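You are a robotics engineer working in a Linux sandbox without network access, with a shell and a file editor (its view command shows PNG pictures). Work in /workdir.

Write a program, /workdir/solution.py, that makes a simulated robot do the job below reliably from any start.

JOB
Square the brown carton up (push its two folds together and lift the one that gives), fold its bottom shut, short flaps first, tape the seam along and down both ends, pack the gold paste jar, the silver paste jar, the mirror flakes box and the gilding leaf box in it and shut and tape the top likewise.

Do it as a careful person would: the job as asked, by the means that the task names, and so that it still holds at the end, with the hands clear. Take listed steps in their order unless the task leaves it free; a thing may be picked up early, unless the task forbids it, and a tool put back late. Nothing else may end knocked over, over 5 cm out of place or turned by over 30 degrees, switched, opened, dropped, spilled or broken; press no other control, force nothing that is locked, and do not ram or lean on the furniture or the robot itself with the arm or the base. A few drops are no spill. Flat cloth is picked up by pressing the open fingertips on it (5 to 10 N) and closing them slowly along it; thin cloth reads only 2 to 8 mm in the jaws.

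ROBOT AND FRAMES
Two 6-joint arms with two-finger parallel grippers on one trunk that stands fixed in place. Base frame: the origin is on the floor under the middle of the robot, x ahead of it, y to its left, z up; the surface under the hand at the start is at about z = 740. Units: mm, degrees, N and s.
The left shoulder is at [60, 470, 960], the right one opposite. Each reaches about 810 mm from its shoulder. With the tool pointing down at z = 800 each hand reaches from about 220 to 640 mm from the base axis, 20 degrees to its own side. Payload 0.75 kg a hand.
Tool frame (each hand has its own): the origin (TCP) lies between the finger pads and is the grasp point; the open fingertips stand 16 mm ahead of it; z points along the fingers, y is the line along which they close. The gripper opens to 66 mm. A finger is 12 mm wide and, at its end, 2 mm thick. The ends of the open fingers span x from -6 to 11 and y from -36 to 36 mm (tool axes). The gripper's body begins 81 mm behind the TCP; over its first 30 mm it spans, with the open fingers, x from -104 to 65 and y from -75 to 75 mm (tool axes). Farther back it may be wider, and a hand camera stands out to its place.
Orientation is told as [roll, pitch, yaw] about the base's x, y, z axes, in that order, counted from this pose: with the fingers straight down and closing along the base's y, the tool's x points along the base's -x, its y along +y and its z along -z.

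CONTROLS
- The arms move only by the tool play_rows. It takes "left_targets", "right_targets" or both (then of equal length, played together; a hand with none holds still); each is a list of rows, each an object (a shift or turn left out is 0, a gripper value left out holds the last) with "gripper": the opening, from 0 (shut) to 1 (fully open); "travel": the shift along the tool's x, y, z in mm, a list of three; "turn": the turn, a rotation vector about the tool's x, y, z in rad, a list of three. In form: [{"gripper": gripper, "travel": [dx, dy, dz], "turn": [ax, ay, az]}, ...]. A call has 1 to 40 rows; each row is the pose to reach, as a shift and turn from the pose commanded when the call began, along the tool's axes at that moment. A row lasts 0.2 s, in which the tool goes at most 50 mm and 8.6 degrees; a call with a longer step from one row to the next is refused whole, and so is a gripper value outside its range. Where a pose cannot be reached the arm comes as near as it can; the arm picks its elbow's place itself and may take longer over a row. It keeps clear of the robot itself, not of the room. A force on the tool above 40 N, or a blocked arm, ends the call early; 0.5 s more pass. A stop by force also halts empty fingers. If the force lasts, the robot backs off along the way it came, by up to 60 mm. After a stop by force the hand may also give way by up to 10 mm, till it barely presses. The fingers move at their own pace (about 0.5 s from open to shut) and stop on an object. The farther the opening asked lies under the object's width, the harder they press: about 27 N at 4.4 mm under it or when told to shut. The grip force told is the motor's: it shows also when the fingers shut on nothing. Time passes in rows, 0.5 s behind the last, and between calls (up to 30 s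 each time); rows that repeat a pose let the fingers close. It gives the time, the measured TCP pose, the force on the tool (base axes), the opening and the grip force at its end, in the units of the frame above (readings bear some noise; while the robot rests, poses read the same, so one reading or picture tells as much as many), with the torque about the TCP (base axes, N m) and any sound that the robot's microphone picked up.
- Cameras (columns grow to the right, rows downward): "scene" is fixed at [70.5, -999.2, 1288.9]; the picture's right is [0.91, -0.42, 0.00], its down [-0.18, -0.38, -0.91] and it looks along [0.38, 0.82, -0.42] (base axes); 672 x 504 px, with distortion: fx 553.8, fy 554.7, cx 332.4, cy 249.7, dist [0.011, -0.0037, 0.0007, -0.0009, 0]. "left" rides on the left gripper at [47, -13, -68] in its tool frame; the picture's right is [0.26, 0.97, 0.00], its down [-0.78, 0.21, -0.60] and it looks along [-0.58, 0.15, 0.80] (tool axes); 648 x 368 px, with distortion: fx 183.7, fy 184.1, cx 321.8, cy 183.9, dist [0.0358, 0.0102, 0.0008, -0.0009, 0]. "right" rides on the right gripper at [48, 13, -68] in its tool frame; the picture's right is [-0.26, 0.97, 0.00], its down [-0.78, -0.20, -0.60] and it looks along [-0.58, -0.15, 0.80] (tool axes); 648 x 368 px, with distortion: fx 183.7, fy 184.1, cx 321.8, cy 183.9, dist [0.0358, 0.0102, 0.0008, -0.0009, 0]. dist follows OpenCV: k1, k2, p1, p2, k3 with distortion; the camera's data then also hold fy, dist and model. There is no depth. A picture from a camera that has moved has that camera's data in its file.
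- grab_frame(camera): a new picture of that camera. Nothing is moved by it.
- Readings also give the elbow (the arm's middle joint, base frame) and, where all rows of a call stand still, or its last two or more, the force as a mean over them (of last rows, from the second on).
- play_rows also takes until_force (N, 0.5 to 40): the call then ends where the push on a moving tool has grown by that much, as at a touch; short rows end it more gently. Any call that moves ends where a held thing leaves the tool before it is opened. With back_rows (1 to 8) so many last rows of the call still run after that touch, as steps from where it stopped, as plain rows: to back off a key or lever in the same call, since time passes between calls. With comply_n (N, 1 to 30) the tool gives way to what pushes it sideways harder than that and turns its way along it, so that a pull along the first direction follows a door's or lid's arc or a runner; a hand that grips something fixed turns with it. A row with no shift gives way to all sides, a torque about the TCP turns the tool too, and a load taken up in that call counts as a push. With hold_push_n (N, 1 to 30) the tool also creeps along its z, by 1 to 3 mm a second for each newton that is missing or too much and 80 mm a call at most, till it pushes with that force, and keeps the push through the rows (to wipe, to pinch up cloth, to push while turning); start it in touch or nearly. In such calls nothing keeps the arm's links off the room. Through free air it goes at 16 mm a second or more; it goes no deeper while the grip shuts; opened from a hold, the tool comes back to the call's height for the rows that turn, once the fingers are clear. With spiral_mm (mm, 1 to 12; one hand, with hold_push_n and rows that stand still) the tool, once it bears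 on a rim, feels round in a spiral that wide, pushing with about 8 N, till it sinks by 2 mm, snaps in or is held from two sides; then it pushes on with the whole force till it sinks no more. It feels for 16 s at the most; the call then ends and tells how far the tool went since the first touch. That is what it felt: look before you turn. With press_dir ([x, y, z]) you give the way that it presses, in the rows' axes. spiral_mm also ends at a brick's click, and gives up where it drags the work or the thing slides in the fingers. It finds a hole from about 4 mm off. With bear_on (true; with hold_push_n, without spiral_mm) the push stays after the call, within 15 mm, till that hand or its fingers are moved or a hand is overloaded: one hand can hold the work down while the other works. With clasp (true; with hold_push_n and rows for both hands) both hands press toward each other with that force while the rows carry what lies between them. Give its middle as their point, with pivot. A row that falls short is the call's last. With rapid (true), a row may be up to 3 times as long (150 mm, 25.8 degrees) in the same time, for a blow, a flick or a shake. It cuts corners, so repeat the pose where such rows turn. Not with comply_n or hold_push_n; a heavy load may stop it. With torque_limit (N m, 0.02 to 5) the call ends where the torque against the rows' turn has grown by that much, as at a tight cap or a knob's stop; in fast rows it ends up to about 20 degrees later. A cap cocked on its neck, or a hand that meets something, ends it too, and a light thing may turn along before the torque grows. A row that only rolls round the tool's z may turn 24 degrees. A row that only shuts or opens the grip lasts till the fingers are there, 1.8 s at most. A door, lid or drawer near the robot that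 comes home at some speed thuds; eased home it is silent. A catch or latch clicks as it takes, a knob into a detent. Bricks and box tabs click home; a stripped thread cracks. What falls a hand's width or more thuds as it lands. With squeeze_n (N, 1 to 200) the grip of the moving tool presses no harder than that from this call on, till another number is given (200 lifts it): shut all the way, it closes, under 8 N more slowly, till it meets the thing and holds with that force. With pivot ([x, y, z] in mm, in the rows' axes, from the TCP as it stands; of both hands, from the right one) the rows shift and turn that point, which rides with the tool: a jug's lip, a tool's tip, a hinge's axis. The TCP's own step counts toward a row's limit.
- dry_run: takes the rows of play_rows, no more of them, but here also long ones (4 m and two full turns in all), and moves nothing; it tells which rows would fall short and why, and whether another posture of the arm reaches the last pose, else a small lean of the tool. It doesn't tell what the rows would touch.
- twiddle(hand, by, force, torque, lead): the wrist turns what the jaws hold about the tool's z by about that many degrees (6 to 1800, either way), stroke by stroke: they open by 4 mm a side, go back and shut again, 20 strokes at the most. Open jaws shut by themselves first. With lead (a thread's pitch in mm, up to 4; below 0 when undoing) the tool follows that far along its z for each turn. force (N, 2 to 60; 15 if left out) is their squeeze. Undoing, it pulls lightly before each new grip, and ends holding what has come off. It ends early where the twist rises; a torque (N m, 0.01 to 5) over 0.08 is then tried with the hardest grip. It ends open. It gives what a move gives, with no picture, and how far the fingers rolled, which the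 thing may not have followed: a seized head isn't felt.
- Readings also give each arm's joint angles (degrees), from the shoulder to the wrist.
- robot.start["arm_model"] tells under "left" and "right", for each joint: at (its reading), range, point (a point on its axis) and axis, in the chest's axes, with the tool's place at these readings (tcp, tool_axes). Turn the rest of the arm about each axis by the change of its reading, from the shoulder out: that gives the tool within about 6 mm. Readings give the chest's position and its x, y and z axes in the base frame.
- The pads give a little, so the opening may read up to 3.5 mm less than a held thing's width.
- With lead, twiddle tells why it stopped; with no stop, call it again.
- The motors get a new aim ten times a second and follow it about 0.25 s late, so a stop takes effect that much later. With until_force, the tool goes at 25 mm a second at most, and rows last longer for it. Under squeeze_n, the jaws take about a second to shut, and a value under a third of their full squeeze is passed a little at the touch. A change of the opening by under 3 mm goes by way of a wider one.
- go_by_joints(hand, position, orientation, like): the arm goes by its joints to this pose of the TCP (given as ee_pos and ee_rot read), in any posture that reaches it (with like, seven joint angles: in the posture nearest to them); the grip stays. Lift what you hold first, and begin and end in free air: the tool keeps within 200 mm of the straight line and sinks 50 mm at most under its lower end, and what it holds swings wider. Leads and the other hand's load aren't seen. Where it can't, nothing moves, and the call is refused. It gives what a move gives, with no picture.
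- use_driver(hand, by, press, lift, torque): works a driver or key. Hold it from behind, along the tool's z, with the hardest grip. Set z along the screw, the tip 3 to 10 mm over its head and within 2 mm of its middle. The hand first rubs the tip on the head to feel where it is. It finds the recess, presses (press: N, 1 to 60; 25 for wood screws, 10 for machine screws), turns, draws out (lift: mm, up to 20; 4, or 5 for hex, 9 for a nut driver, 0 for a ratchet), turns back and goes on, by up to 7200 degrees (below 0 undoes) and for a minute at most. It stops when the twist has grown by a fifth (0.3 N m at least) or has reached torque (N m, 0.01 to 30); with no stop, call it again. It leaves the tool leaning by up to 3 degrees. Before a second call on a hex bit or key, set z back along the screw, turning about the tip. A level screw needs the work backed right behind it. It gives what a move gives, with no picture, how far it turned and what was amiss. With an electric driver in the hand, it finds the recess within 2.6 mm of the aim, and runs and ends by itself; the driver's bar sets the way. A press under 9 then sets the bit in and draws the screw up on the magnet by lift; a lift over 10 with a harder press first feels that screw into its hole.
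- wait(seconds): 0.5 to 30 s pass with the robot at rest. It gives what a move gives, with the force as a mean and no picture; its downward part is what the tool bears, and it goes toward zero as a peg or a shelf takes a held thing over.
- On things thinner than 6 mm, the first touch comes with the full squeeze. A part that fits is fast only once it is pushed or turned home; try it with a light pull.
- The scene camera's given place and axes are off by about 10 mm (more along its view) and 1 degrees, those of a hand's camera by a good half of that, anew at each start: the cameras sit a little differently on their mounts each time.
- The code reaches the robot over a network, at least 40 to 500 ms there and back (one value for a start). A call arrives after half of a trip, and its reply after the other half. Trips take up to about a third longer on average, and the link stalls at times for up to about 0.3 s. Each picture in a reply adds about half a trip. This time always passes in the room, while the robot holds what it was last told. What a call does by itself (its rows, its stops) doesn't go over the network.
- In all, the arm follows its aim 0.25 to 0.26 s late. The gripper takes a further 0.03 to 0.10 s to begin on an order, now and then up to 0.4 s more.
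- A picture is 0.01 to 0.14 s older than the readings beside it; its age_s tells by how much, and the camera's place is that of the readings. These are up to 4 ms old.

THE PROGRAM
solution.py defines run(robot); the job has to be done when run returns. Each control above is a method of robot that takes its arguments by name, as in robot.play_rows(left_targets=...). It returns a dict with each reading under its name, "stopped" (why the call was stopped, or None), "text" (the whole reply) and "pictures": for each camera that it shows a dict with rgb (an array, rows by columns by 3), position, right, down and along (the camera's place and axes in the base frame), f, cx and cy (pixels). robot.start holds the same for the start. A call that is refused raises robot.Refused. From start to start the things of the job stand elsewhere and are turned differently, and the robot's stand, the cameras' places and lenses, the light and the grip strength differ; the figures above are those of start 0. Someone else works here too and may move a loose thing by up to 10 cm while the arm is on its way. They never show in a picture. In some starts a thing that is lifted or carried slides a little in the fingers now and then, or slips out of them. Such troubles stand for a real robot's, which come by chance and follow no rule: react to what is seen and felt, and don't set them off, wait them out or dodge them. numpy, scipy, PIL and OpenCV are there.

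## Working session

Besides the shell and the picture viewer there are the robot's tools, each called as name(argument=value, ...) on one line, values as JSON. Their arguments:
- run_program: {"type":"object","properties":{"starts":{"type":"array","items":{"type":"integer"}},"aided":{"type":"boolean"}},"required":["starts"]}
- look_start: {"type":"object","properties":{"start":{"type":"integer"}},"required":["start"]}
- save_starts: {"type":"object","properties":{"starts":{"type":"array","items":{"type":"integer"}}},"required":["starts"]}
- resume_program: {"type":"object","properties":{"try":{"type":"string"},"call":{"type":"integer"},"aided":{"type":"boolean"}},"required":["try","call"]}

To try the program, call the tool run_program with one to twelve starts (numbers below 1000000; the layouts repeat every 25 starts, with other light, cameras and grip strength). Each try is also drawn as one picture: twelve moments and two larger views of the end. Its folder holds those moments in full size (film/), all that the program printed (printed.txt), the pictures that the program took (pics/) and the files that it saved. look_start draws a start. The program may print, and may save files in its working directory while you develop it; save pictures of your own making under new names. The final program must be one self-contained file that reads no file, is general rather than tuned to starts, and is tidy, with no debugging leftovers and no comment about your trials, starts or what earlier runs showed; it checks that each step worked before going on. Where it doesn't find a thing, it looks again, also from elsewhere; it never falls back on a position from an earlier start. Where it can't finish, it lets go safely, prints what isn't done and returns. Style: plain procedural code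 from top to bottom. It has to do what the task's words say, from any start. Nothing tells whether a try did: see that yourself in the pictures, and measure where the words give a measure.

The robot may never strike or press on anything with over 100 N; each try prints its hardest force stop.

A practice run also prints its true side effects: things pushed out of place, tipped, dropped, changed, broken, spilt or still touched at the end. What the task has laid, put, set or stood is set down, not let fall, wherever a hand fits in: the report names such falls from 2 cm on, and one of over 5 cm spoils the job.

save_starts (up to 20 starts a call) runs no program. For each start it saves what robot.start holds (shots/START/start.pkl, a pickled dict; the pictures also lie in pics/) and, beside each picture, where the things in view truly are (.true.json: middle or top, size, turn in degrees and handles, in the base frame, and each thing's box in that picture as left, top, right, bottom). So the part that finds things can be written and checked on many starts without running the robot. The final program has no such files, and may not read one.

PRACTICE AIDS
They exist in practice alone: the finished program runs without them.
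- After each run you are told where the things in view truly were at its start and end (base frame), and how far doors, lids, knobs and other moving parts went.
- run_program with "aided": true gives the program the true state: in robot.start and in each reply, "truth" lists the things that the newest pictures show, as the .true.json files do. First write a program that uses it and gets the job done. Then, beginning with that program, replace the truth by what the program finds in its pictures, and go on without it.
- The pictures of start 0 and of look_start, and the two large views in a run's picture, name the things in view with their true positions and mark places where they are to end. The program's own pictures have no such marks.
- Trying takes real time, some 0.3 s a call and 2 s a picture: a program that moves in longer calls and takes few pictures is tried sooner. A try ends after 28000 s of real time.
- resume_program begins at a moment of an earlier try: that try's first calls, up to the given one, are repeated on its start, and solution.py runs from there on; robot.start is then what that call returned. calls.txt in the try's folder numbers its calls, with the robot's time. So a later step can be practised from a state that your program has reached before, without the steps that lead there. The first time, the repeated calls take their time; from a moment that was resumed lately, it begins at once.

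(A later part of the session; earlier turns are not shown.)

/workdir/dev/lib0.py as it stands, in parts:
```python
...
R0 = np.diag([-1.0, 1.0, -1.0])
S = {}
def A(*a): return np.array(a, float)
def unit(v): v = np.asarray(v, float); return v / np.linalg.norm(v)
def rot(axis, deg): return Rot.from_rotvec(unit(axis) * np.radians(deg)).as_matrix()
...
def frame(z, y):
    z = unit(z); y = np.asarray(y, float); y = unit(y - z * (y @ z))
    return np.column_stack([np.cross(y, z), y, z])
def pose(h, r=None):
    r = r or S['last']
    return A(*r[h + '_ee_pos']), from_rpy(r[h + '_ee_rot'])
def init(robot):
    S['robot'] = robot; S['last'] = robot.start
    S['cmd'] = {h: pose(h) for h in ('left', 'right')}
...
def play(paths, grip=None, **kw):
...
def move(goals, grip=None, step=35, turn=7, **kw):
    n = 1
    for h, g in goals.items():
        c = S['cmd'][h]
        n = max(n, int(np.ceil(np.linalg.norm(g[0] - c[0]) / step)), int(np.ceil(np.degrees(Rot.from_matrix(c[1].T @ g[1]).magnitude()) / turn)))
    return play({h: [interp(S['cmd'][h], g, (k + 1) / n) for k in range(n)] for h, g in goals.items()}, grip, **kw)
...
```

```bash
cd /workdir/runs/003_start1; ls . pics; cut -c1-700 printed.txt | head -90; cat calls.txt
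```

```text
.:
calls.txt
film
film.png
pics
printed.txt
solution.py

pics:
000_left.json
000_left.png
000_right.json
000_right.png
000_scene.json
000_scene.png
002_right.json
002_right.png
004_right.json
004_right.png
007_right.json
007_right.png
009_right.json
009_right.png
011_right.json
011_right.png
014_right.json
014_right.png
016_right.json
016_right.png
019_right.json
019_right.png
021_right.json
021_right.png
023_right.json
023_right.png
/workdir/runs/003_start1 ['Refused', 'start']
dict_keys(['stopped', 'text', 'time_s', 'left_ee_pos', 'left_ee_rot', 'left_contact_force', 'left_ft_torque', 'left_gripper_width', 'left_grasp_force', 'left_joint angles', 'left_elbow', 'right_ee_pos', 'right_ee_rot', 'right_contact_force', 'right_ft_torque', 'right_gripper_width', 'right_grasp_force', 'right_joint angles', 'right_elbow', 'chest position', 'chest axes', 'truth', 'pictures', 'arm_model'])
1.549299955368042 dict_keys(['stopped', 'text', 'time_s', 'left_ee_pos', 'left_ee_rot', 'left_contact_force', 'left_ft_torque', 'left_gripper_width', 'left_grasp_force', 'left_joint angles', 'left_elbow', 'right_ee_pos', 'right_ee_rot', 'right_contact_force', 'right_ft_torque', 'right_gripper_width', 'right_grasp_force', 'right_joint angles', 'right_elbow', "right joints allow a turn about the tool's z of", 'chest position', 'chest axes', 'truth', 'pictures']) time_s: 2.0
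left_ee_pos: [337.5, 106.5, 992.8]
left_ee_rot: [0.7, 0.5, -0.1]
left_contact_force: [-2.9, 3.6, -1.4]
left_ft_torque: [-0.14, -0.11, 0.01]
left_gripper_width: 66.0
left_grasp_force: 0.1
left_joint angles: [52.6, 20.7, 0.0, 74.5, 0.0, 85.7, 52.5]
left_elbow: [157.9, 342.2, 1220.3]
right_ee_pos: [401.5, -447.5, 948.2]
right_ee_rot: [0.3, 1.0, 0.0]
right_contact_force: [7.2, 0.3, 0.6]
right_ft_torque: [-0.05, 0.15, 0.02]
right_gripper_width: 66.0
right_grasp_force: 0.0
right_joint angles: [3.6, 1.4, 0.0, 110.3, 0.4, 69.4, 3.4]
right_elbow: [126.8, -466.0, 1258.1]
right joints allow a turn about the tool's z of: [170.0, -170.0]
chest position: [-0.2, -0.1, 960.0]
chest axes: [[1.0, 0.0, 0.0], [0.0, 1.0, 0.0], [0.0, 0.0, 1.0]] dict_keys([]) (array([ 1.5,  2.5, -1.8]), array([ 0.3,  1. , -0. ]))
1.1881897449493408 dict_keys(['stopped', 'text', 'taken', 'truth', 'pictures']) taken
[{'name': 'brown carton', 'centre': [412.0, -181.0, 742.0], 'size': [200.0, 91.0, 4.0], 'yaw': -39.0, 'tilt': 0, 'foot_top_z': [740.0, 743.0]}, {'name': 'gold paste jar', 'centre': [563.0, 130.0, 758.0], 'size': [52.0, 52.0, 36.0], 'yaw': 138.0, 'tilt': 0, 'foot_top_z': [740.0, 776.0]}, {'name': 'brown carton inside', 'top': [387.0, -212.0, 813.0], 'size': [188.0, 128.0], 'yaw': -39.0}, {'name': 'silver paste jar', 'centre': [475.0, 141.0, 758.0], 'size': [52.0, 52.0, 36.0], 'yaw': 152.0, 'tilt': 0, 'foot_top_z': [740.0, 776.0]}, {'name': 'mirror flakes box', 'centre': [506.0, -13.0, 757.0], 'size': [80.0, 46.0, 34.0], 'yaw': -113.0, 'tilt': 0, 'foot_top_z': [740.0, 774.0]}, {'name': 'gildin
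1.459665298461914 4.3 (array([-1.7, -0.5,  2.6]), array([ 0.4, -0.2,  0. ])) [-10.4, -1.0, -0.3] [4.0, 43.2, 0.0, 61.5, 0.4, 75.2, 3.8]
0.6828041076660156 5.7 (array([2.3, 1.4, 6.5]), array([ 0.5, -0.5,  0. ])) [2.3, 0.3, 2.2] [5.4, 43.6, 0.0, 65.9, 0.4, 70.0, 5.1]
1.1167528629302979 7.3 (array([-0.1,  4.6, -9.3]), array([0.5, 1.4, 0. ])) [7.2, -0.3, -2.0] [3.4, 15.9, 0.0, 110.6, -1.8, 30.1, 4.8]
1.6737394332885742 9.9 (array([0.4, 2.5, 3.3]), array([ 0.4, -0.7, -0.2])) [-10.6, 0.9, -0.9] [0.1, 38.1, 0.0, 66.2, 0.4, 100.0, 0.1]
2.489405870437622 13.6 (array([ 0.1, -0.4,  5.3]), array([ 0.8, -0.1, -0. ])) [-4.9, -2.5, 1.8] [13.2, 40.5, 0.0, 74.0, 0.9, 65.2, 102.8]
1.0481579303741455 15.0 (array([ -2.8,  -1.1, -16. ]), array([-0.1,  1.9, -0.1])) [-0.1, -0.4, -3.3] [13.3, 37.1, 0.0, 68.3, 0.4, 76.4, 103.3]
3.714885950088501 20.5 (array([ -3.3,   3.4, -15.4]), array([ 0.6,  2. , -0.4])) [0.2, 1.1, -4.2] [-3.3, 34.3, 0.0, 73.2, 0.5, 74.6, -73.0]
0.989020824432373 21.9 (array([ 5.7,  3.2, 10.2]), array([ 0.5, -0.5, -0.4])) [1.5, -0.1, 2.2] [-3.2, 40.3, 0.0, 77.5, 0.6, 61.7, -73.2]
1.8939251899719238 25.0 (array([  2.8,   1.8, -10.8]), array([0.7, 1.1, 0.1])) [8.8, -1.2, 0.3] [-3.9, 20.1, 0.0, 85.7, 0.6, 75.4, -4.2]
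{'stopped': None, 'text': 'right hand would fall short: row 1 (row 1: the arm is stretched; short by 766.0 mm and 0.0 degrees; no clear posture reaches the last pose from here)', 'right hand would fall short': 'row 1 (row 1: the arm is stretched; short by 766.0 mm and 0.0 degrees; no clear posture reaches the last pose from here)', 'truth': [{'name': 'brown carton', 'centre': [412.0, -181.0, 742.0], 'size': [200.0, 91.0, 4.0], 'yaw': -39.0, 'tilt': 0, 'foot_top_z': [740.0, 743.0]}, {'name': 'gold paste jar', 'centre': [563.0, 130.0, 758.0], 'size': [52.0, 52.0, 36.0], 'yaw': 138.0, 'tilt': 0, 'foot_top_z': [740.0, 776.0]}, {'name': 'brown carton inside', 'top': [387.0, -212.0, 813.0], 'size'
1 2.0 s play_rows
2 2.2 s grab_frame
3 4.3 s play_rows
4 4.8 s grab_frame
5 5.7 s play_rows
6 5.8 s grab_frame
7 7.3 s play_rows
8 7.4 s grab_frame
9 9.9 s play_rows
10 10.0 s grab_frame
11 13.6 s play_rows
12 13.7 s grab_frame
13 15.0 s play_rows
14 15.2 s grab_frame
15 20.5 s play_rows
16 20.6 s grab_frame
17 21.9 s play_rows
18 22.1 s grab_frame
19 25.0 s play_rows
20 25.2 s grab_frame
21 25.4 s dry_run
```

View /workdir/runs/003_start1/film.png

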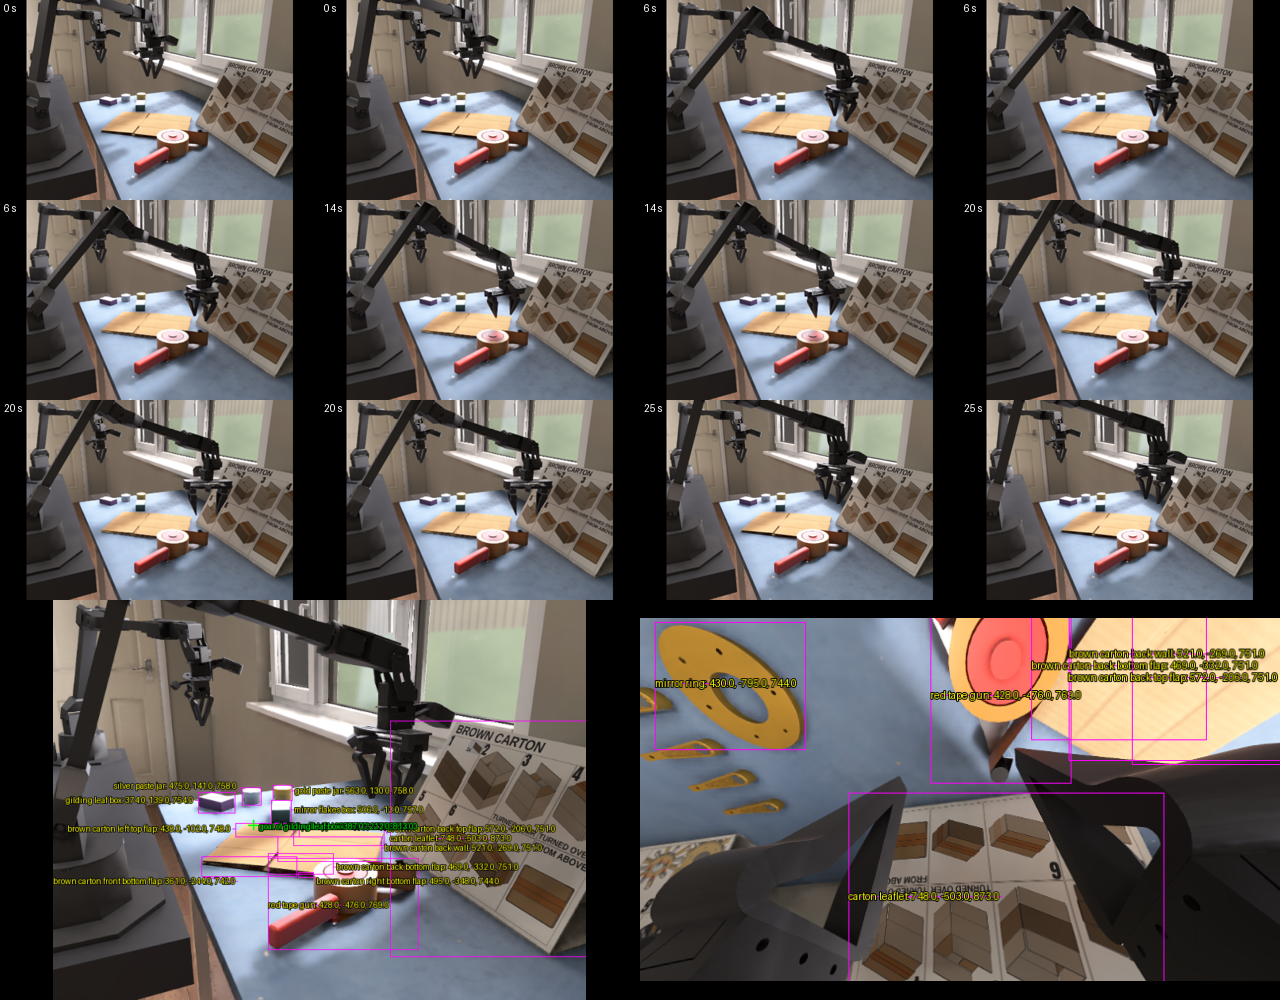

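```bash
cd /workdir; cat > dev/mont.py <<'EOF'
import sys,glob,os
from PIL import Image, ImageDraw
# mont.py out cols scale files...
out,cols,sc=sys.argv[1],int(sys.argv[2]),float(sys.argv[3])
fs=sys.argv[4:]
ims=[Image.open(f).convert('RGB') for f in fs]
ims=[i.resize((int(i.width*sc),int(i.height*sc)),Image.LANCZOS) for i in ims]
w=max(i.width for i in ims)
rows=[ims[i:i+cols] for i in range(0,len(ims),cols)]
H=[max(i.height for i in r) for r in rows]
M=Image.new('RGB',(w*min(cols,len(ims)),sum(H)))
for k,(i,f) in enumerate(zip(ims,fs)):
    ImageDraw.Draw(i).text((3,3),os.path.basename(f),fill=(255,255,0))
    M.paste(i,((k%cols)*w,sum(H[:k//cols])))
M.save(out)
EOF
cd runs/003_start1/pics; python3 /workdir/dev/mont.py /workdir/v/a.png 3 1 0{02,04,07,09,11,14,16,19,21}_right.png; ls ../film
```

```text
00_0s.png
01_0s.png
02_6s.png
03_6s.png
04_6s.png
05_14s.png
06_14s.png
07_20s.png
08_20s.png
09_20s.png
10_25s.png
11_25s.png
```

View /workdir/v/a.png

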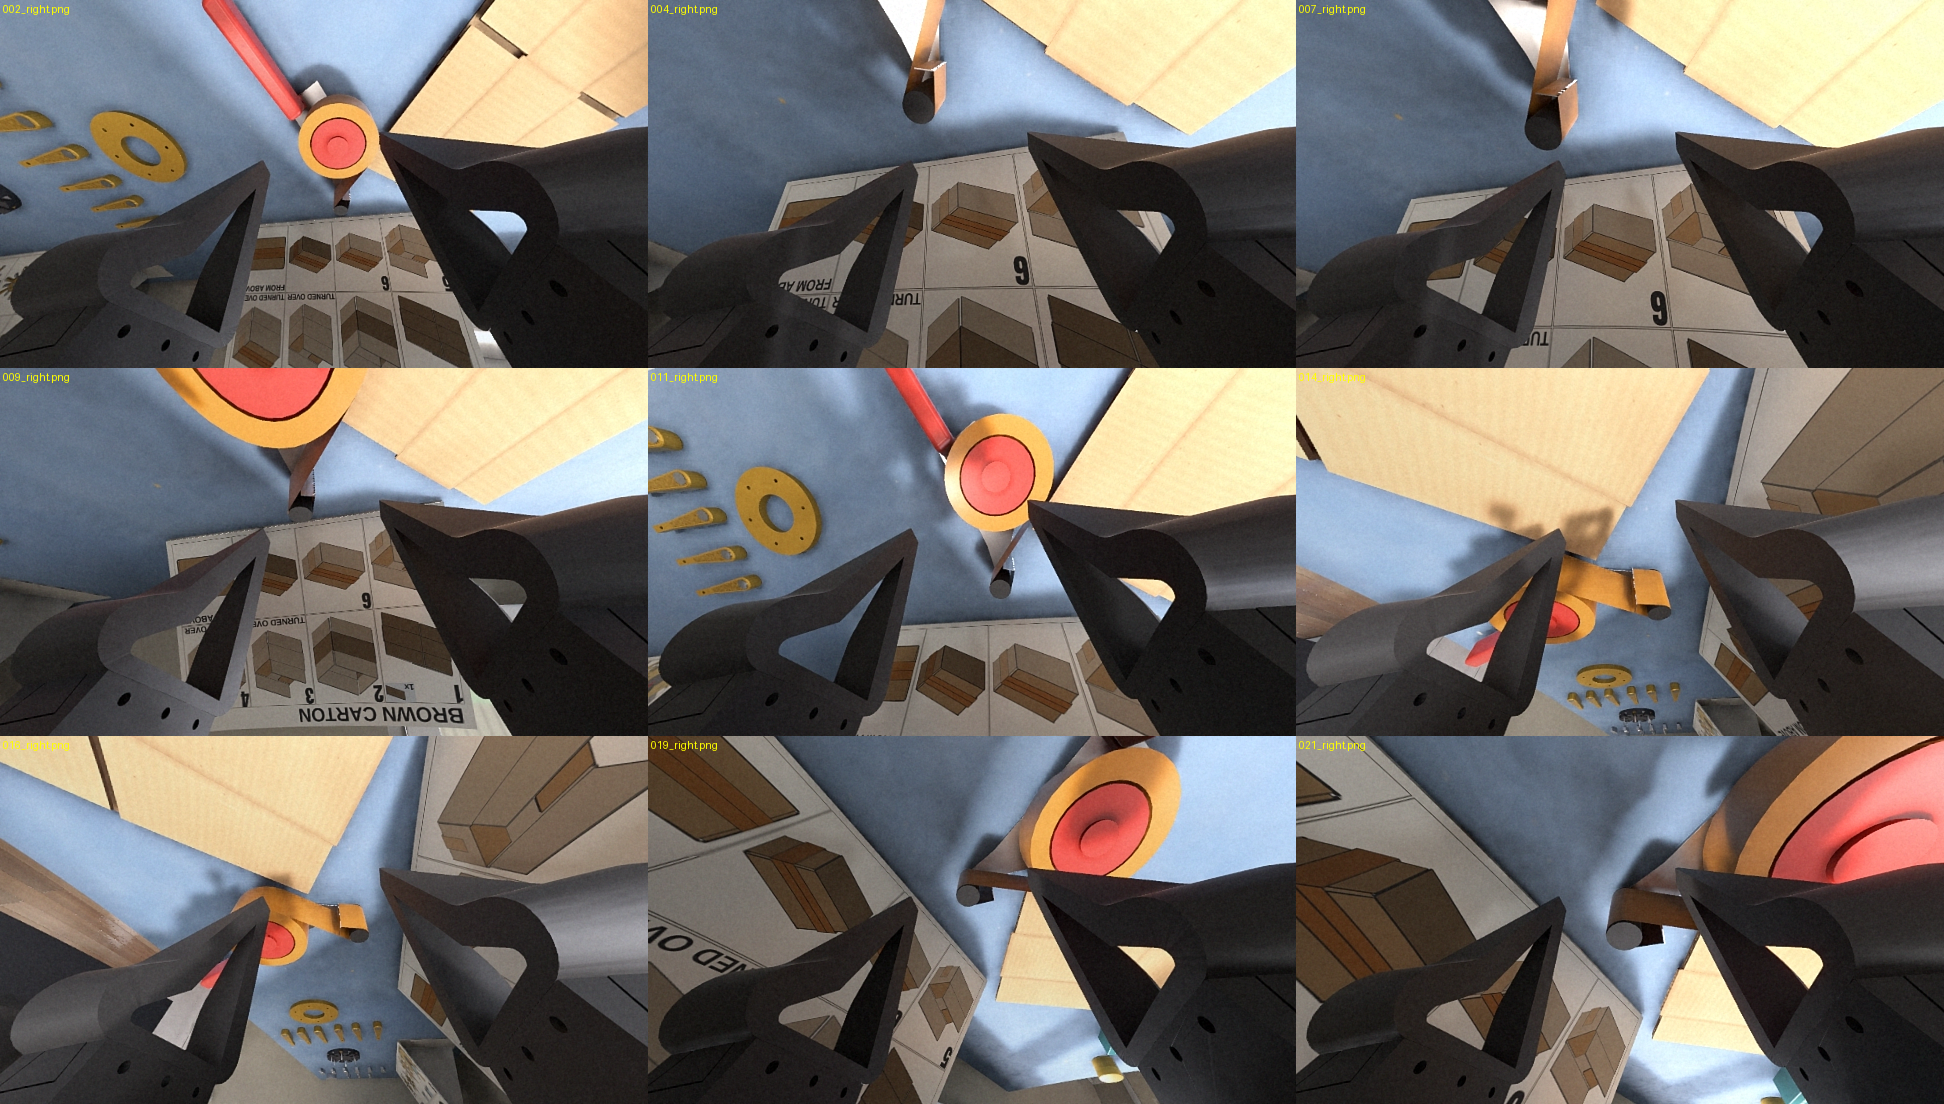

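```bash
cd /workdir/runs/003_start1/pics; python3 -c "
from PIL import Image
M=Image.new('RGB',(1800,1200))
for k,(f,b) in enumerate([('004',(200,0,350,150)),('007',(180,10,330,160)),('014',(260,150,400,290)),('011',(240,10,470,240)),('021',(280,110,420,250)),('002',(190,0,420,230))]):
    M.paste(Image.open(f+'_right.png').crop(b).resize((600,600),Image.BICUBIC),((k%3)*600,(k//3)*600))
M.save('/workdir/v/a.png')
"
```

```text
(no output)
```

View /workdir/v/a.png

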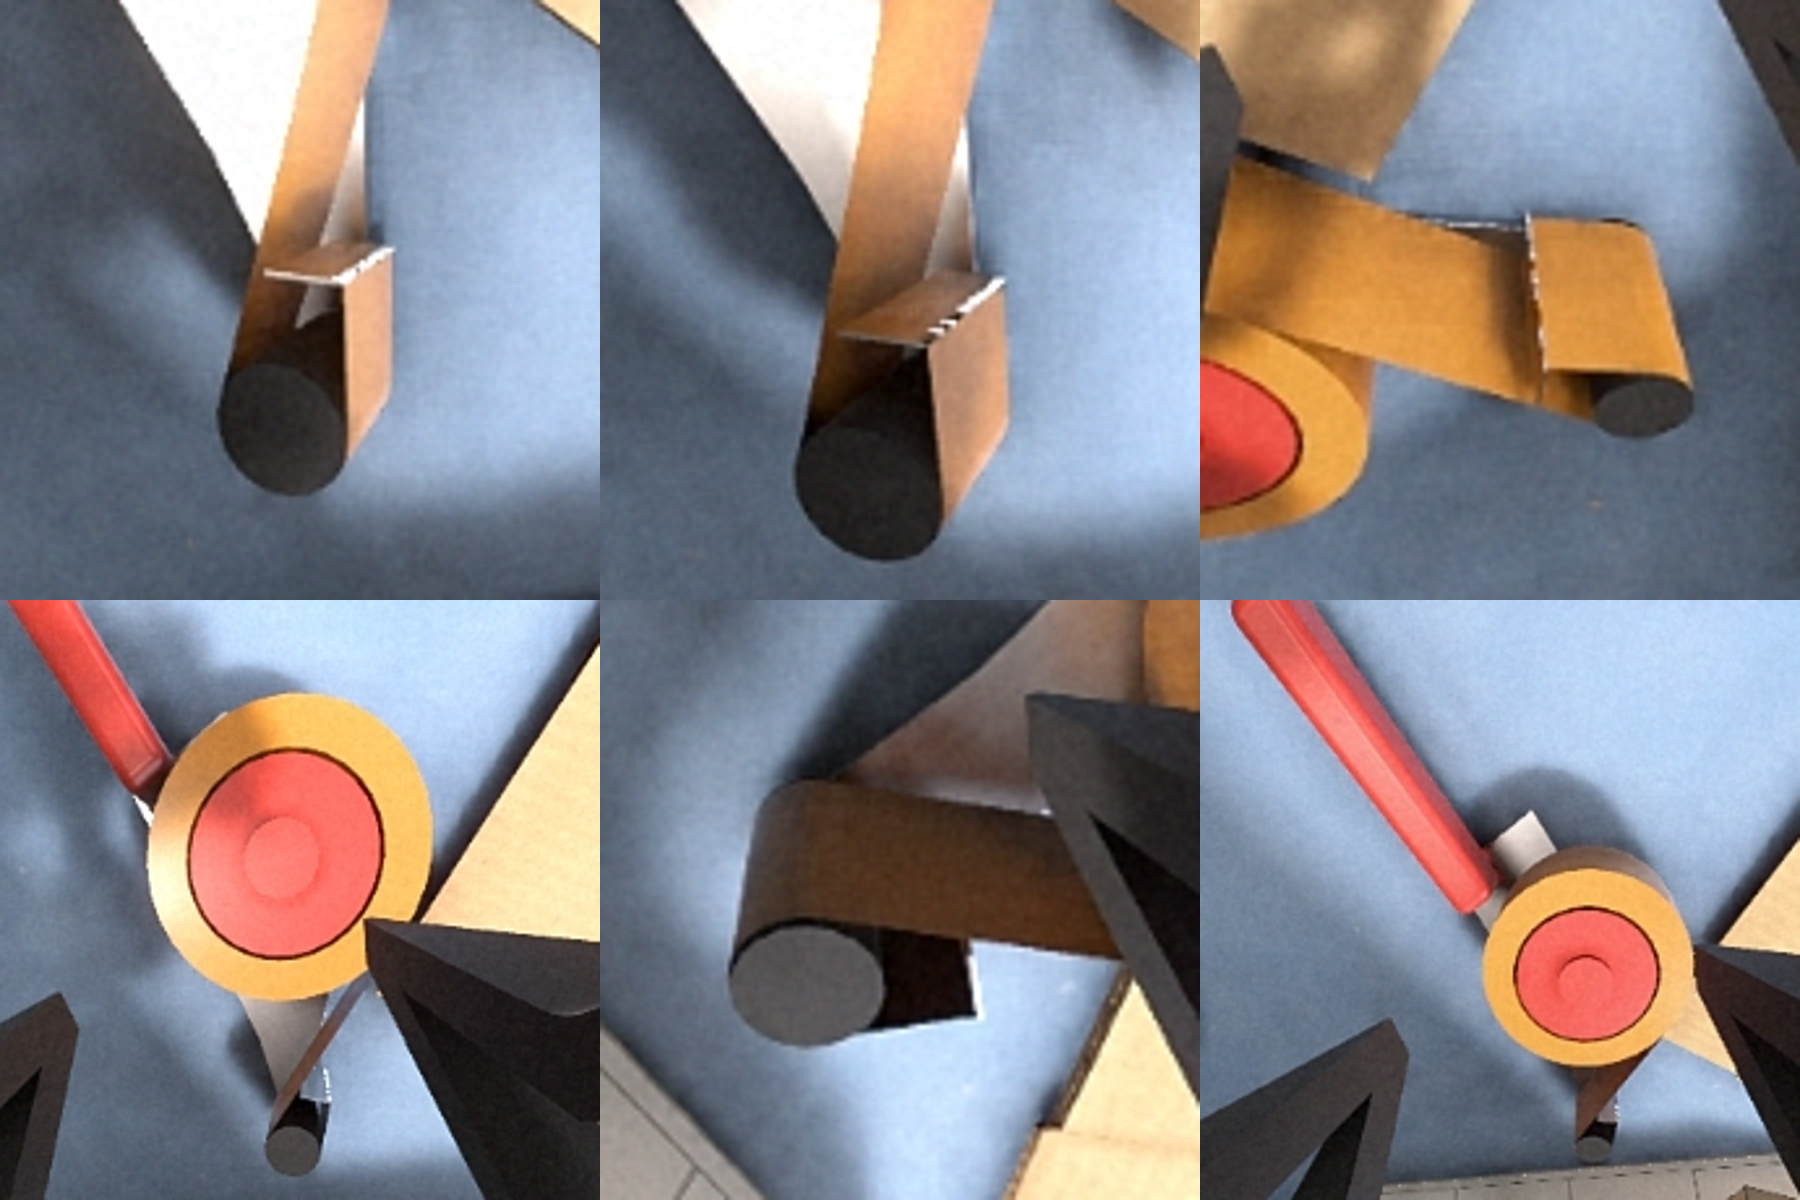

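```bash
cd /workdir; cat > dev/a1.py <<'EOF'
import json,pickle,numpy as np,cv2
from scipy.optimize import least_squares
exec(open('/workdir/dev/lib0.py').read())
np.set_printoptions(precision=1,suppress=True,linewidth=200)
X,Y,Z=np.eye(3)
def fk(h,q):
    s=1 if h=='right' else -1
    R=rot(Z,s*q[0])@rot(Y,q[1]); p=A(60,-470*s,960)+R@A(59.55,0,300)
    R=R@rot(Y,q[3]-90); p=p+R@A(300,0,0)
    R=R@rot(X,s*q[4])@rot(Y,q[5])@rot(X,s*q[6]); p=p+R@A(199.744,0,0)
    return p,R@np.array([[0,0,1],[0,1,0],[-1,0,0]])
def proj(P,pic,Rc,pc):
    Q=(P-pc)@Rc
    K=np.array([[pic['f'],0,pic['cx']],[0,pic['fy'],pic['cy']],[0,0,1]])
    return cv2.projectPoints(Q,np.zeros(3),np.zeros(3),K,np.array(pic['dist']))[0][:,0]
for i in range(25):
    d=pickle.load(open(f'shots/{i}/start.pkl','rb'))
    for h in ['left','right','scene']:
        s=''
        if h!='scene':
            p,R=fk(h,d[h+'_joint angles']); p2,R2=pose(h,d)
            s=f'{p-p2} {np.degrees(Rot.from_matrix(R@R2.T).as_rotvec())}'
        pic=d['pictures'][h]; Rc=np.column_stack([pic['right'],pic['down'],pic['along']]); pc=pic['position']
        if h!='scene': s+=f' cam {R2.T@(pc-p2)} {Rot.from_matrix(R2.T@Rc).as_rotvec(degrees=True)}'
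        T=[t for t in json.load(open(f'shots/{i}/pics/000_{h}.true.json'))['things'] if 'box' in t and 'size' in t and 'gun' not in t['name']]
        def res(x):
            out=[]
            for t in T:
                if 'jar' in t['name']:
                    a=np.linspace(0,2*np.pi,60); C=np.array([[26*np.cos(b),26*np.sin(b),z] for b in a for z in(-18,18)])
                else: C=np.array([[a,b,c] for a in(-.5,.5) for b in(-.5,.5) for c in(-.5,.5)])*t['size']
                uv=proj(C@rot(Z,t['yaw']).T+t['centre'],pic,Rot.from_rotvec(x[3:],degrees=True).as_matrix()@Rc,pc+x[:3])
                out+=list(np.r_[uv.min(0),uv.max(0)]-t['box'])
            return np.r_[out,x[:3]/30]
        r=least_squares(res,np.zeros(6))
        if i<8: print(i,h,s,len(T),r.x,round(np.sqrt(np.mean(r.fun**2)),2))
EOF
python3 dev/a1.py
```

```text
0 left [ 0.1 -0.   0.1] [-0.   0.  -0.1] cam [ 47.8 -11.8 -68.2] [-31.1 -24.1  72.5] 5 [  9.9  64.6   1.9 -10.2   4.9   1.9] 2.36
0 right [-0.1 -0.1  0.2] [-0.   0.   0.1] cam [ 47.6  12.5 -67.2] [-25.6 -33.5 100.8] 2 [10.1 -4.4 -6.5  2.5  0.6 -2.6] 0.45
0 scene  4 [ 7.1 -8.   4.7  0.2  0.6  0.5] 0.33
1 left [ 0.2  0.4 -0.4] [0.1 0.1 0. ] cam [ 46.7 -12.1 -68.4] [-31.1 -24.   72.4] 5 [-30.3  71.6 -36.1  -8.7  -9.7  -5.1] 4.25
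1 right [-0.3 -0.   0.1] [-0.   0.1 -0. ] cam [ 47.3  13.  -67.2] [-25.6 -33.4 100.8] 2 [-203.7   -9.4  -21.8  -18.4  -42.4    8.7] 14.84
1 scene  4 [-11.2  -3.6  20.1  -1.    0.8   0.2] 0.6
2 left [-0.3  0.3 -0.2] [ 0.   0.1 -0.1] cam [ 48.5 -12.  -68.6] [-31.1 -24.1  72.5] 5 [102.7 233.5 -22.4 -33.9  12.8  -5. ] 9.05
2 right [-0.2 -0.2 -0.2] [-0.   0.1 -0. ] cam [ 47.9  12.7 -66.9] [-25.6 -33.4 100.9] 3 [33.3  2.1 -3.5 -0.1  2.7  5.8] 7.89
2 scene  5 [-16.3 115.4  86.4  -6.3   4.6  -1.2] 4.54
3 left [-0.1  0.1  0.4] [-0.   0.  -0.1] cam [ 48.4 -11.2 -68.6] [-31.2 -24.   72.5] 5 [-39.6   4.9 -37.9  -4.3  -8.3   0.9] 4.85
3 right [-0.1 -0.3  0.2] [ 0.1  0.  -0. ] cam [ 47.7  12.6 -67. ] [-25.7 -33.3 100.8] 4 [  22.3 -135.1  -16.     9.4    3.1    4.5] 9.56
3 scene  4 [ 0.8 -3.9  1.8 -0.1 -0.3  0.2] 0.41
4 left [ 0.1 -0.   0.1] [0.  0.1 0. ] cam [ 46.7 -13.8 -68.7] [-31.1 -23.9  72.4] 4 [ 29.5 114.  -11.6 -21.5   5.7  -3.1] 3.18
4 right [-0.4  0.2 -0.6] [-0.   0.1  0.1] cam [ 47.2  12.5 -66.9] [-25.6 -33.4 100.8] 2 [102.6 -37.8  73.6   1.7  15.8   1.4] 3.22
4 scene  4 [11.1 -7.9 -3.6 -0.4  1.2  0.4] 0.3
5 left [-0.1 -0.1 -0. ] [-0.   0.  -0.1] cam [ 48.1 -12.  -68.1] [-31.1 -24.   72.6] 4 [  5.6  62.1  -7.6 -10.1   1.2  -1.2] 1.98
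5 right [-0.1  0.2 -0. ] [0.1 0.  0.1] cam [ 47.9  12.4 -67.2] [-25.7 -33.4 100.8] 3 [-232.9  209.9  -24.8  -23.9  -28.1  -15.3] 7.12
5 scene  4 [ 7.3  0.  -3.6 -0.2  0.5  0.3] 0.47
6 left [-0.5 -0.2 -0.1] [ 0.1  0.1 -0.1] cam [ 48.2 -11.3 -69. ] [-31.2 -24.1  72.4] 5 [67.2 29.5 59.3 -3.3  9.5  1.3] 5.93
6 right [ 0.1 -0.   0.2] [-0.   0.   0.1] cam [ 47.6  12.8 -67. ] [-25.7 -33.5 100.7] 2 [-198.6   26.  -126.9   -8.3  -37.9   -2.6] 4.22
6 scene  4 [ -0.2 -14.    4.5  -0.5   0.4   0.7] 0.29
7 left [-0.2 -0.2  0.1] [-0.  -0.  -0.1] cam [ 46.8 -13.2 -68.2] [-31.2 -24.   72.4] 5 [ 37.  259.5 -90.6 -44.1   6.2  -6.2] 7.39
7 right [ 0.1 -0.3 -0.1] [ 0.   0.1 -0. ] cam [ 47.2  12.7 -66.9] [-25.7 -33.3 100.8] 3 [-25.5   3.4  33.   -2.1  -2.5  -3.2] 2.6
7 scene  5 [ -8.4 140.    0.7  -9.3   3.4  -2.2] 5.02
```

```bash
cd /workdir; cat >> dev/lib0.py <<'EOF'
X, Y, Z = np.eye(3)
SIDE = {'left': -1, 'right': 1}
TOOL = np.array([[0, 0, 1.0], [0, 1, 0], [-1, 0, 0]])
LO = A(-175, -104, 2, -175, -105, -175); HI = A(175, 70, 178, 175, 126, 175)
def joints(h, r=None):
    return np.delete(A(*(r or S['last'])[h + '_joint angles']), 2)
def fk(h, q):
    s = SIDE[h]
    R = rot(Z, s * q[0]) @ rot(Y, q[1]); p = A(60, -470 * s, 960) + R @ A(59.55, 0, 300)
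    R = R @ rot(Y, q[2] - 90); p = p + R @ A(300, 0, 0)
    R = R @ rot(X, s * q[3]) @ rot(Y, q[4]) @ rot(X, s * q[5])
    return p + R @ A(199.744, 0, 0), R @ TOOL
def ik(h, p, R, near=None):
    s = SIDE[h]
    w = p - 199.744 * R[:, 2] - A(60, -470 * s, 960)
    a = np.degrees(np.arctan2(w[1], w[0])); r = np.hypot(w[0], w[1]); d = np.hypot(r, w[2]); L = np.hypot(59.55, 300)
    c1 = (L * L + d * d - 300 ** 2) / (2 * L * d); c2 = (300 ** 2 + d * d - L * L) / (2 * 300 * d)
    if c1 > 1: return None
    e = np.degrees(np.arctan2(w[2], r))
    q1 = 90 - e - np.degrees(np.arccos(c1)) - np.degrees(np.arctan2(59.55, 300))
    f = np.degrees(np.arccos(c2)) - e
    M = (rot(Z, a) @ rot(Y, f)).T @ R @ TOOL.T
    b = np.degrees(np.arccos(np.clip(M[0, 0], -1, 1)))
    r1 = np.degrees(np.arctan2(M[1, 0], -M[2, 0])); r2 = np.degrees(np.arctan2(M[0, 1], M[0, 2]))
    wrap = lambda x: (x + 180) % 360 - 180
    sol = [A(s * a, q1, f - q1 + 90, s * r1, b, s * r2), A(s * a, q1, f - q1 + 90, wrap(s * r1 + 180), -b, wrap(s * r2 + 180))]
    if near is None: return sol[0]
    return min(sol, key=lambda q: np.abs(q - near).sum())
LOG = []
def note(r):
    S['last'] = r
    return r
def log(tag, r=None, **kw):
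    LOG.append(dict(tag=tag, r={k: v for k, v in (r or S['last']).items() if k != 'text'}, cmd=dict(S['cmd']), **kw))
def save():
    pickle.dump(LOG, open('log.pkl', 'wb'))
def truth(r=None):
    return {t['name'].replace('brown carton ', ''): t for t in (r or S['last'])['truth']}
np.set_printoptions(precision=1, suppress=True, linewidth=200)
EOF
cat > dev/e2.py <<'EOF'
def run(robot):
    init(robot)
    log('start')
    T=truth(); c=A(*T['brown carton']['centre']); u=rot(Z,T['brown carton']['yaw'])@X; c=c+70*u
    for h in SIDE:
        p,R=pose(h)
        r=note(robot.go_by_joints(hand=h,position=list(p),orientation=[0,0,0])); S['cmd'][h]=(p,R0); log('gbj')
    rng=np.random.default_rng(int(c[0]))
    home={'left':(A(330,400,1000),R0),'right':(A(330,-520,1000),R0)}
    move(home); log('home')
    for h in SIDE:
        pic=robot.start['pictures'][h]; p,R=pose(h,robot.start)
        cp=R.T@(pic['position']-p); ca=R.T@unit(pic['along']-0.45*pic['down'])
        n=0
        while n<22:
            p=A(rng.uniform(280,520),rng.uniform(-400,300),rng.uniform(860,1080))
            z=unit([rng.uniform(-.7,.7),rng.uniform(-1.5,1.5),-1]); a=rng.uniform(0,360)
            R=frame(z,rot(Z,a)@X); q=ik(h,p,R)
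            if q is None or (q<LO+8).any() or (q>HI-8).any() or q[4]<18 or abs(q[3])>120 or abs(q[5])>150: continue
            if unit(c-p-R@cp)@(R@ca)<0.96: continue
            q0=ik(h,*S['cmd'][h]); m=int(np.abs(q-q0).sum()/9)+3
            path=[fk(h,q0+(q-q0)*(k+1)/m) for k in range(m)]
            if min(x[0][2] for x in path)<850 or min(x[0][0] for x in path)<270 or max(x[0][0] for x in path)>540: continue
            pp=[S['cmd'][h]]+path
            if max(np.linalg.norm(a[0]-b[0]) for a,b in zip(pp,pp[1:]))>49 or max(Rot.from_matrix(a[1].T@b[1]).magnitude() for a,b in zip(pp,pp[1:]))>0.148: continue
            play({h:path}); log('move',h=h,q=q)
            note(robot.wait(seconds=0.5)); log('wait',h=h,q=q)
            g=robot.grab_frame(camera=h); log('pic',h=h,pic=g['pictures'][h])
            n+=1
        q0=ik(h,*S['cmd'][h]); q=ik(h,*home[h]); m=int(np.abs(q-q0).sum()/6)+3
        play({h:[fk(h,q0+(q-q0)*(k+1)/m) for k in range(m)]})
    r=robot.dry_run(right_targets=[{'travel':[-900,0,0]},{'travel':[-900,400,0]},{'travel':[-900,0,400]}]); print(r['text'])
    save()
EOF
cat dev/lib0.py dev/e2.py > solution.py
```

```text
(no output)
```

run_program(starts=[7,19,10], aided=true)

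```text
start 7: the program ran to its end; ended at 372 s after 149 calls; force stops 0; side effects: none; picture: runs/004_start7/film.png
truly, at the start (base frame, mm): brown carton middle [355.0, -29.0, 742.0], turned -97.0 degrees; gold paste jar middle [338.0, 167.0, 758.0], turned 19.0 degrees; brown carton inside top [315.0, -24.0, 813.0], turned -97.0 degrees; silver paste jar middle [446.0, 137.0, 758.0], turned -123.0 degrees; mirror flakes box middle [610.0, 169.0, 757.0], turned 85.0 degrees; gilding leaf box middle [431.0, 245.0, 754.0], turned -179.0 degrees; brown carton left wall middle [358.0, 1.0, 748.0], turned to 2.0 degrees (shut 90.0, open 0.0); brown carton left bottom flap middle [281.0, 10.0, 748.0], turned to 0.0 degrees (shut 90.0, open 0.0); brown carton front bottom flap middle [274.0, -19.0, 742.0], turned to 0.0 degrees (shut 90.0, open 0.0); brown carton left top flap middle [435.0, -8.0, 748.0], turned to 0.0 degrees (shut 90.0, open 0.0); brown carton front top flap middle [435.0, -38.0, 742.0], turned to 0.0 degrees (shut 90.0, open 0.0); brown carton back wall middle [338.0, -167.0, 751.0], turned to 178.0 degrees (shut 90.0, open 0.0); brown carton back bottom flap middle [257.0, -158.0, 751.0], turned to 0.0 degrees (shut 90.0, open 0.0); brown carton back top flap middle [419.0, -177.0, 751.0], turned to 0.0 degrees (shut 90.0, open 0.0)
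truly, at the end (base frame, mm): brown carton middle [355.0, -29.0, 742.0], turned -97.0 degrees; gold paste jar middle [338.0, 167.0, 758.0], turned 19.0 degrees; brown carton inside top [315.0, -24.0, 813.0], turned -97.0 degrees; silver paste jar middle [446.0, 137.0, 758.0], turned -123.0 degrees; mirror flakes box middle [610.0, 169.0, 757.0], turned 85.0 degrees; gilding leaf box middle [431.0, 245.0, 754.0], turned -179.0 degrees; red tape gun middle [428.0, -451.0, 769.0], turned 19.0 degrees; mirror ring middle [430.0, -695.0, 744.0], turned -90.0 degrees; long ray middle [358.0, -853.0, 748.0], turned 90.0 degrees; long ray middle [303.0, -853.0, 748.0], turned 87.0 degrees; brown carton right wall middle [335.0, -198.0, 744.0], turned to 2.0 degrees (shut 90.0, open 0.0); brown carton right top flap middle [412.0, -206.0, 744.0], turned to -0.0 degrees (shut 90.0, open 0.0); long ray middle [414.0, -853.0, 748.0], turned 93.0 degrees; carton leaflet middle [730.0, -553.0, 873.0], turned -91.0 degrees; brown carton back wall middle [338.0, -167.0, 751.0], turned to 178.0 degrees (shut 90.0, open 0.0); brown carton back top flap middle [419.0, -177.0, 751.0], turned to 0.0 degrees (shut 90.0, open 0.0)
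truly, parts that move: brown carton left wall turns from 90 (shut) to 0 (open) degrees: 2 at the start, 2 to 2 on the way, 2 at the end; brown carton left bottom flap turns from 90 (shut) to 0 (open) degrees: 0 at the start, 0 to 0 on the way, 0 at the end; brown carton front bottom flap turns from 90 (shut) to 0 (open) degrees: 0 at the start, 0 to 0 on the way, 0 at the end; brown carton left top flap turns from 90 (shut) to 0 (open) degrees: 0 at the start, 0 to 0 on the way, 0 at the end; brown carton front top flap turns from 90 (shut) to 0 (open) degrees: 0 at the start, 0 to 0 on the way, 0 at the end; brown carton back wall turns from 90 (shut) to 0 (open) degrees: 178 at the start, 178 to 178 on the way, 178 at the end; brown carton back bottom flap turns from 90 (shut) to 0 (open) degrees: 0 at the start, 0 to 0 on the way, 0 at the end; brown carton back top flap turns from 90 (shut) to 0 (open) degrees: 0 at the start, 0 to 0 on the way, 0 at the end
right hand would fall short: row 1, 2, 3 (row 1: the arm is stretched; short by 616.0 mm and 0.0 degrees; no clear posture reaches the last pose from here)

start 19: the program ran to its end; ended at 372 s after 147 calls; force stops 0; side effects: none; picture: runs/004_start19/film.png
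truly, at the start (base frame, mm): brown carton middle [446.0, -75.0, 742.0], turned -84.0 degrees; gold paste jar middle [464.0, 104.0, 758.0], turned -72.0 degrees; brown carton inside top [406.0, -80.0, 813.0], turned -84.0 degrees; silver paste jar middle [322.0, 161.0, 758.0], turned 116.0 degrees; mirror flakes box middle [536.0, 230.0, 757.0], turned -18.0 degrees; gilding leaf box middle [639.0, 115.0, 754.0], turned 107.0 degrees; brown carton left bottom flap middle [365.0, -54.0, 748.0], turned to 0.0 degrees (shut 90.0, open 0.0); brown carton front bottom flap middle [365.0, -84.0, 742.0], turned to 0.0 degrees (shut 90.0, open 0.0); brown carton left wall middle [442.0, -46.0, 748.0], turned to 2.0 degrees (shut 90.0, open 0.0); brown carton back bottom flap middle [380.0, -223.0, 751.0], turned to 0.0 degrees (shut 90.0, open 0.0); brown carton back wall middle [461.0, -215.0, 751.0], turned to 178.0 degrees (shut 90.0, open 0.0); brown carton right bottom flap middle [387.0, -253.0, 744.0], turned to -0.0 degrees (shut 90.0, open 0.0); brown carton left top flap middle [519.0, -37.0, 748.0], turned to 0.0 degrees (shut 90.0, open 0.0); brown carton front top flap middle [527.0, -67.0, 742.0], turned to 0.0 degrees (shut 90.0, open 0.0); brown carton back top flap middle [542.0, -206.0, 751.0], turned to 0.0 degrees (shut 90.0, open 0.0); red tape gun middle [429.0, -413.0, 769.0], turned 18.0 degrees
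truly, at the end (base frame, mm): gold paste jar middle [464.0, 104.0, 758.0], turned -72.0 degrees; brown carton inside top [406.0, -80.0, 813.0], turned -84.0 degrees; silver paste jar middle [322.0, 161.0, 758.0], turned 116.0 degrees; mirror flakes box middle [536.0, 230.0, 757.0], turned -18.0 degrees; gilding leaf box middle [639.0, 115.0, 754.0], turned 107.0 degrees; red tape gun middle [429.0, -413.0, 769.0], turned 18.0 degrees; mirror ring middle [430.0, -695.0, 744.0], turned -90.0 degrees; brown carton right bottom flap middle [387.0, -253.0, 744.0], turned to -0.0 degrees (shut 90.0, open 0.0); brown carton back bottom flap middle [380.0, -223.0, 751.0], turned to 0.0 degrees (shut 90.0, open 0.0); long ray middle [302.0, -853.0, 748.0], turned 87.0 degrees; long ray middle [358.0, -853.0, 748.0], turned 90.0 degrees; brown carton back wall middle [461.0, -215.0, 751.0], turned to 178.0 degrees (shut 90.0, open 0.0); long ray middle [414.0, -853.0, 748.0], turned 93.0 degrees; carton leaflet middle [717.0, -564.0, 873.0], turned -88.0 degrees; long ray middle [475.0, -853.0, 748.0], turned 89.0 degrees
truly, parts that move: brown carton left bottom flap turns from 90 (shut) to 0 (open) degrees: 0 at the start, 0 to 0 on the way, 0 at the end; brown carton front bottom flap turns from 90 (shut) to 0 (open) degrees: 0 at the start, 0 to 0 on the way, 0 at the end; brown carton left wall turns from 90 (shut) to 0 (open) degrees: 2 at the start, 2 to 2 on the way, 2 at the end; brown carton back bottom flap turns from 90 (shut) to 0 (open) degrees: 0 at the start, 0 to 0 on the way, 0 at the end; brown carton back wall turns from 90 (shut) to 0 (open) degrees: 178 at the start, 178 to 178 on the way, 178 at the end; brown carton right bottom flap turns from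 90 (shut) to 0 (open) degrees: -0 at the start, -0 to -0 on the way, -0 at the end; brown carton left top flap turns from 90 (shut) to 0 (open) degrees: 0 at the start, 0 to 0 on the way, 0 at the end; brown carton front top flap turns from 90 (shut) to 0 (open) degrees: 0 at the start, 0 to 0 on the way, 0 at the end
right hand would fall short: row 1, 2, 3 (row 1: the arm is stretched; short by 616.0 mm and 0.0 degrees; no clear posture reaches the last pose from here)

start 10: the program ran to its end; ended at 366 s after 148 calls; force stops 0; side effects: none; picture: runs/004_start10/film.png
truly, at the start (base frame, mm): brown carton middle [395.0, -97.0, 742.0], turned -75.0 degrees; gold paste jar middle [622.0, 70.0, 758.0], turned -94.0 degrees; brown carton inside top [357.0, -107.0, 813.0], turned -75.0 degrees; silver paste jar middle [356.0, 73.0, 758.0], turned 31.0 degrees; mirror flakes box middle [367.0, 219.0, 757.0], turned -1.0 degrees; gilding leaf box middle [528.0, 105.0, 754.0], turned 15.0 degrees; brown carton left wall middle [387.0, -68.0, 748.0], turned to 2.0 degrees (shut 90.0, open 0.0); brown carton left bottom flap middle [312.0, -88.0, 748.0], turned to 0.0 degrees (shut 90.0, open 0.0); brown carton front bottom flap middle [317.0, -118.0, 742.0], turned to 0.0 degrees (shut 90.0, open 0.0); brown carton back bottom flap middle [353.0, -253.0, 751.0], turned to 0.0 degrees (shut 90.0, open 0.0); brown carton left top flap middle [462.0, -47.0, 748.0], turned to 0.0 degrees (shut 90.0, open 0.0); brown carton back wall middle [432.0, -232.0, 751.0], turned to 178.0 degrees (shut 90.0, open 0.0); brown carton right bottom flap middle [365.0, -281.0, 744.0], turned to -0.0 degrees (shut 90.0, open 0.0); brown carton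 front top flap middle [474.0, -75.0, 742.0], turned to 0.0 degrees (shut 90.0, open 0.0); brown carton right wall middle [440.0, -261.0, 744.0], turned to 2.0 degrees (shut 90.0, open 0.0); brown carton back top flap middle [510.0, -210.0, 751.0], turned to 0.0 degrees (shut 90.0, open 0.0)
truly, at the end (base frame, mm): brown carton middle [395.0, -97.0, 742.0], turned -75.0 degrees; gold paste jar middle [622.0, 70.0, 758.0], turned -94.0 degrees; brown carton inside top [357.0, -107.0, 813.0], turned -75.0 degrees; silver paste jar middle [356.0, 73.0, 758.0], turned 31.0 degrees; mirror flakes box middle [367.0, 219.0, 757.0], turned -1.0 degrees; gilding leaf box middle [528.0, 105.0, 754.0], turned 15.0 degrees; red tape gun middle [450.0, -462.0, 769.0], turned 21.0 degrees; brown carton right bottom flap middle [365.0, -281.0, 744.0], turned to -0.0 degrees (shut 90.0, open 0.0); mirror ring middle [430.0, -745.0, 744.0], turned -90.0 degrees; brown carton back bottom flap middle [353.0, -253.0, 751.0], turned to 0.0 degrees (shut 90.0, open 0.0); brown carton right wall middle [440.0, -261.0, 744.0], turned to 2.0 degrees (shut 90.0, open 0.0); brown carton back wall middle [432.0, -232.0, 751.0], turned to 178.0 degrees (shut 90.0, open 0.0); brown carton right top flap middle [514.0, -240.0, 744.0], turned to -0.0 degrees (shut 90.0, open 0.0); brown carton back top flap middle [510.0, -210.0, 751.0], turned to 0.0 degrees (shut 90.0, open 0.0); long ray middle [302.0, -903.0, 748.0], turned 87.0 degrees; long ray middle [358.0, -903.0, 748.0], turned 90.0 degrees
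truly, parts that move: brown carton left wall turns from 90 (shut) to 0 (open) degrees: 2 at the start, 2 to 2 on the way, 2 at the end; brown carton left bottom flap turns from 90 (shut) to 0 (open) degrees: 0 at the start, 0 to 0 on the way, 0 at the end; brown carton front bottom flap turns from 90 (shut) to 0 (open) degrees: 0 at the start, 0 to 0 on the way, 0 at the end; brown carton back bottom flap turns from 90 (shut) to 0 (open) degrees: 0 at the start, 0 to 0 on the way, 0 at the end; brown carton left top flap turns from 90 (shut) to 0 (open) degrees: 0 at the start, 0 to 0 on the way, 0 at the end; brown carton back wall turns from 90 (shut) to 0 (open) degrees: 178 at the start, 178 to 178 on the way, 178 at the end; brown carton right bottom flap turns from 90 (shut) to 0 (open) degrees: -0 at the start, -0 to -0 on the way, -0 at the end; brown carton front top flap turns from 90 (shut) to 0 (open) degrees: 0 at the start, 0 to 0 on the way, 0 at the end
right hand would fall short: row 1, 2, 3 (row 1: the arm is stretched; short by 616.0 mm and 0.0 degrees; no clear posture reaches the last pose from here)
```

```bash
ls /workdir/runs
```

```text
003_start1
004_start10
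004_start19
004_start7
```

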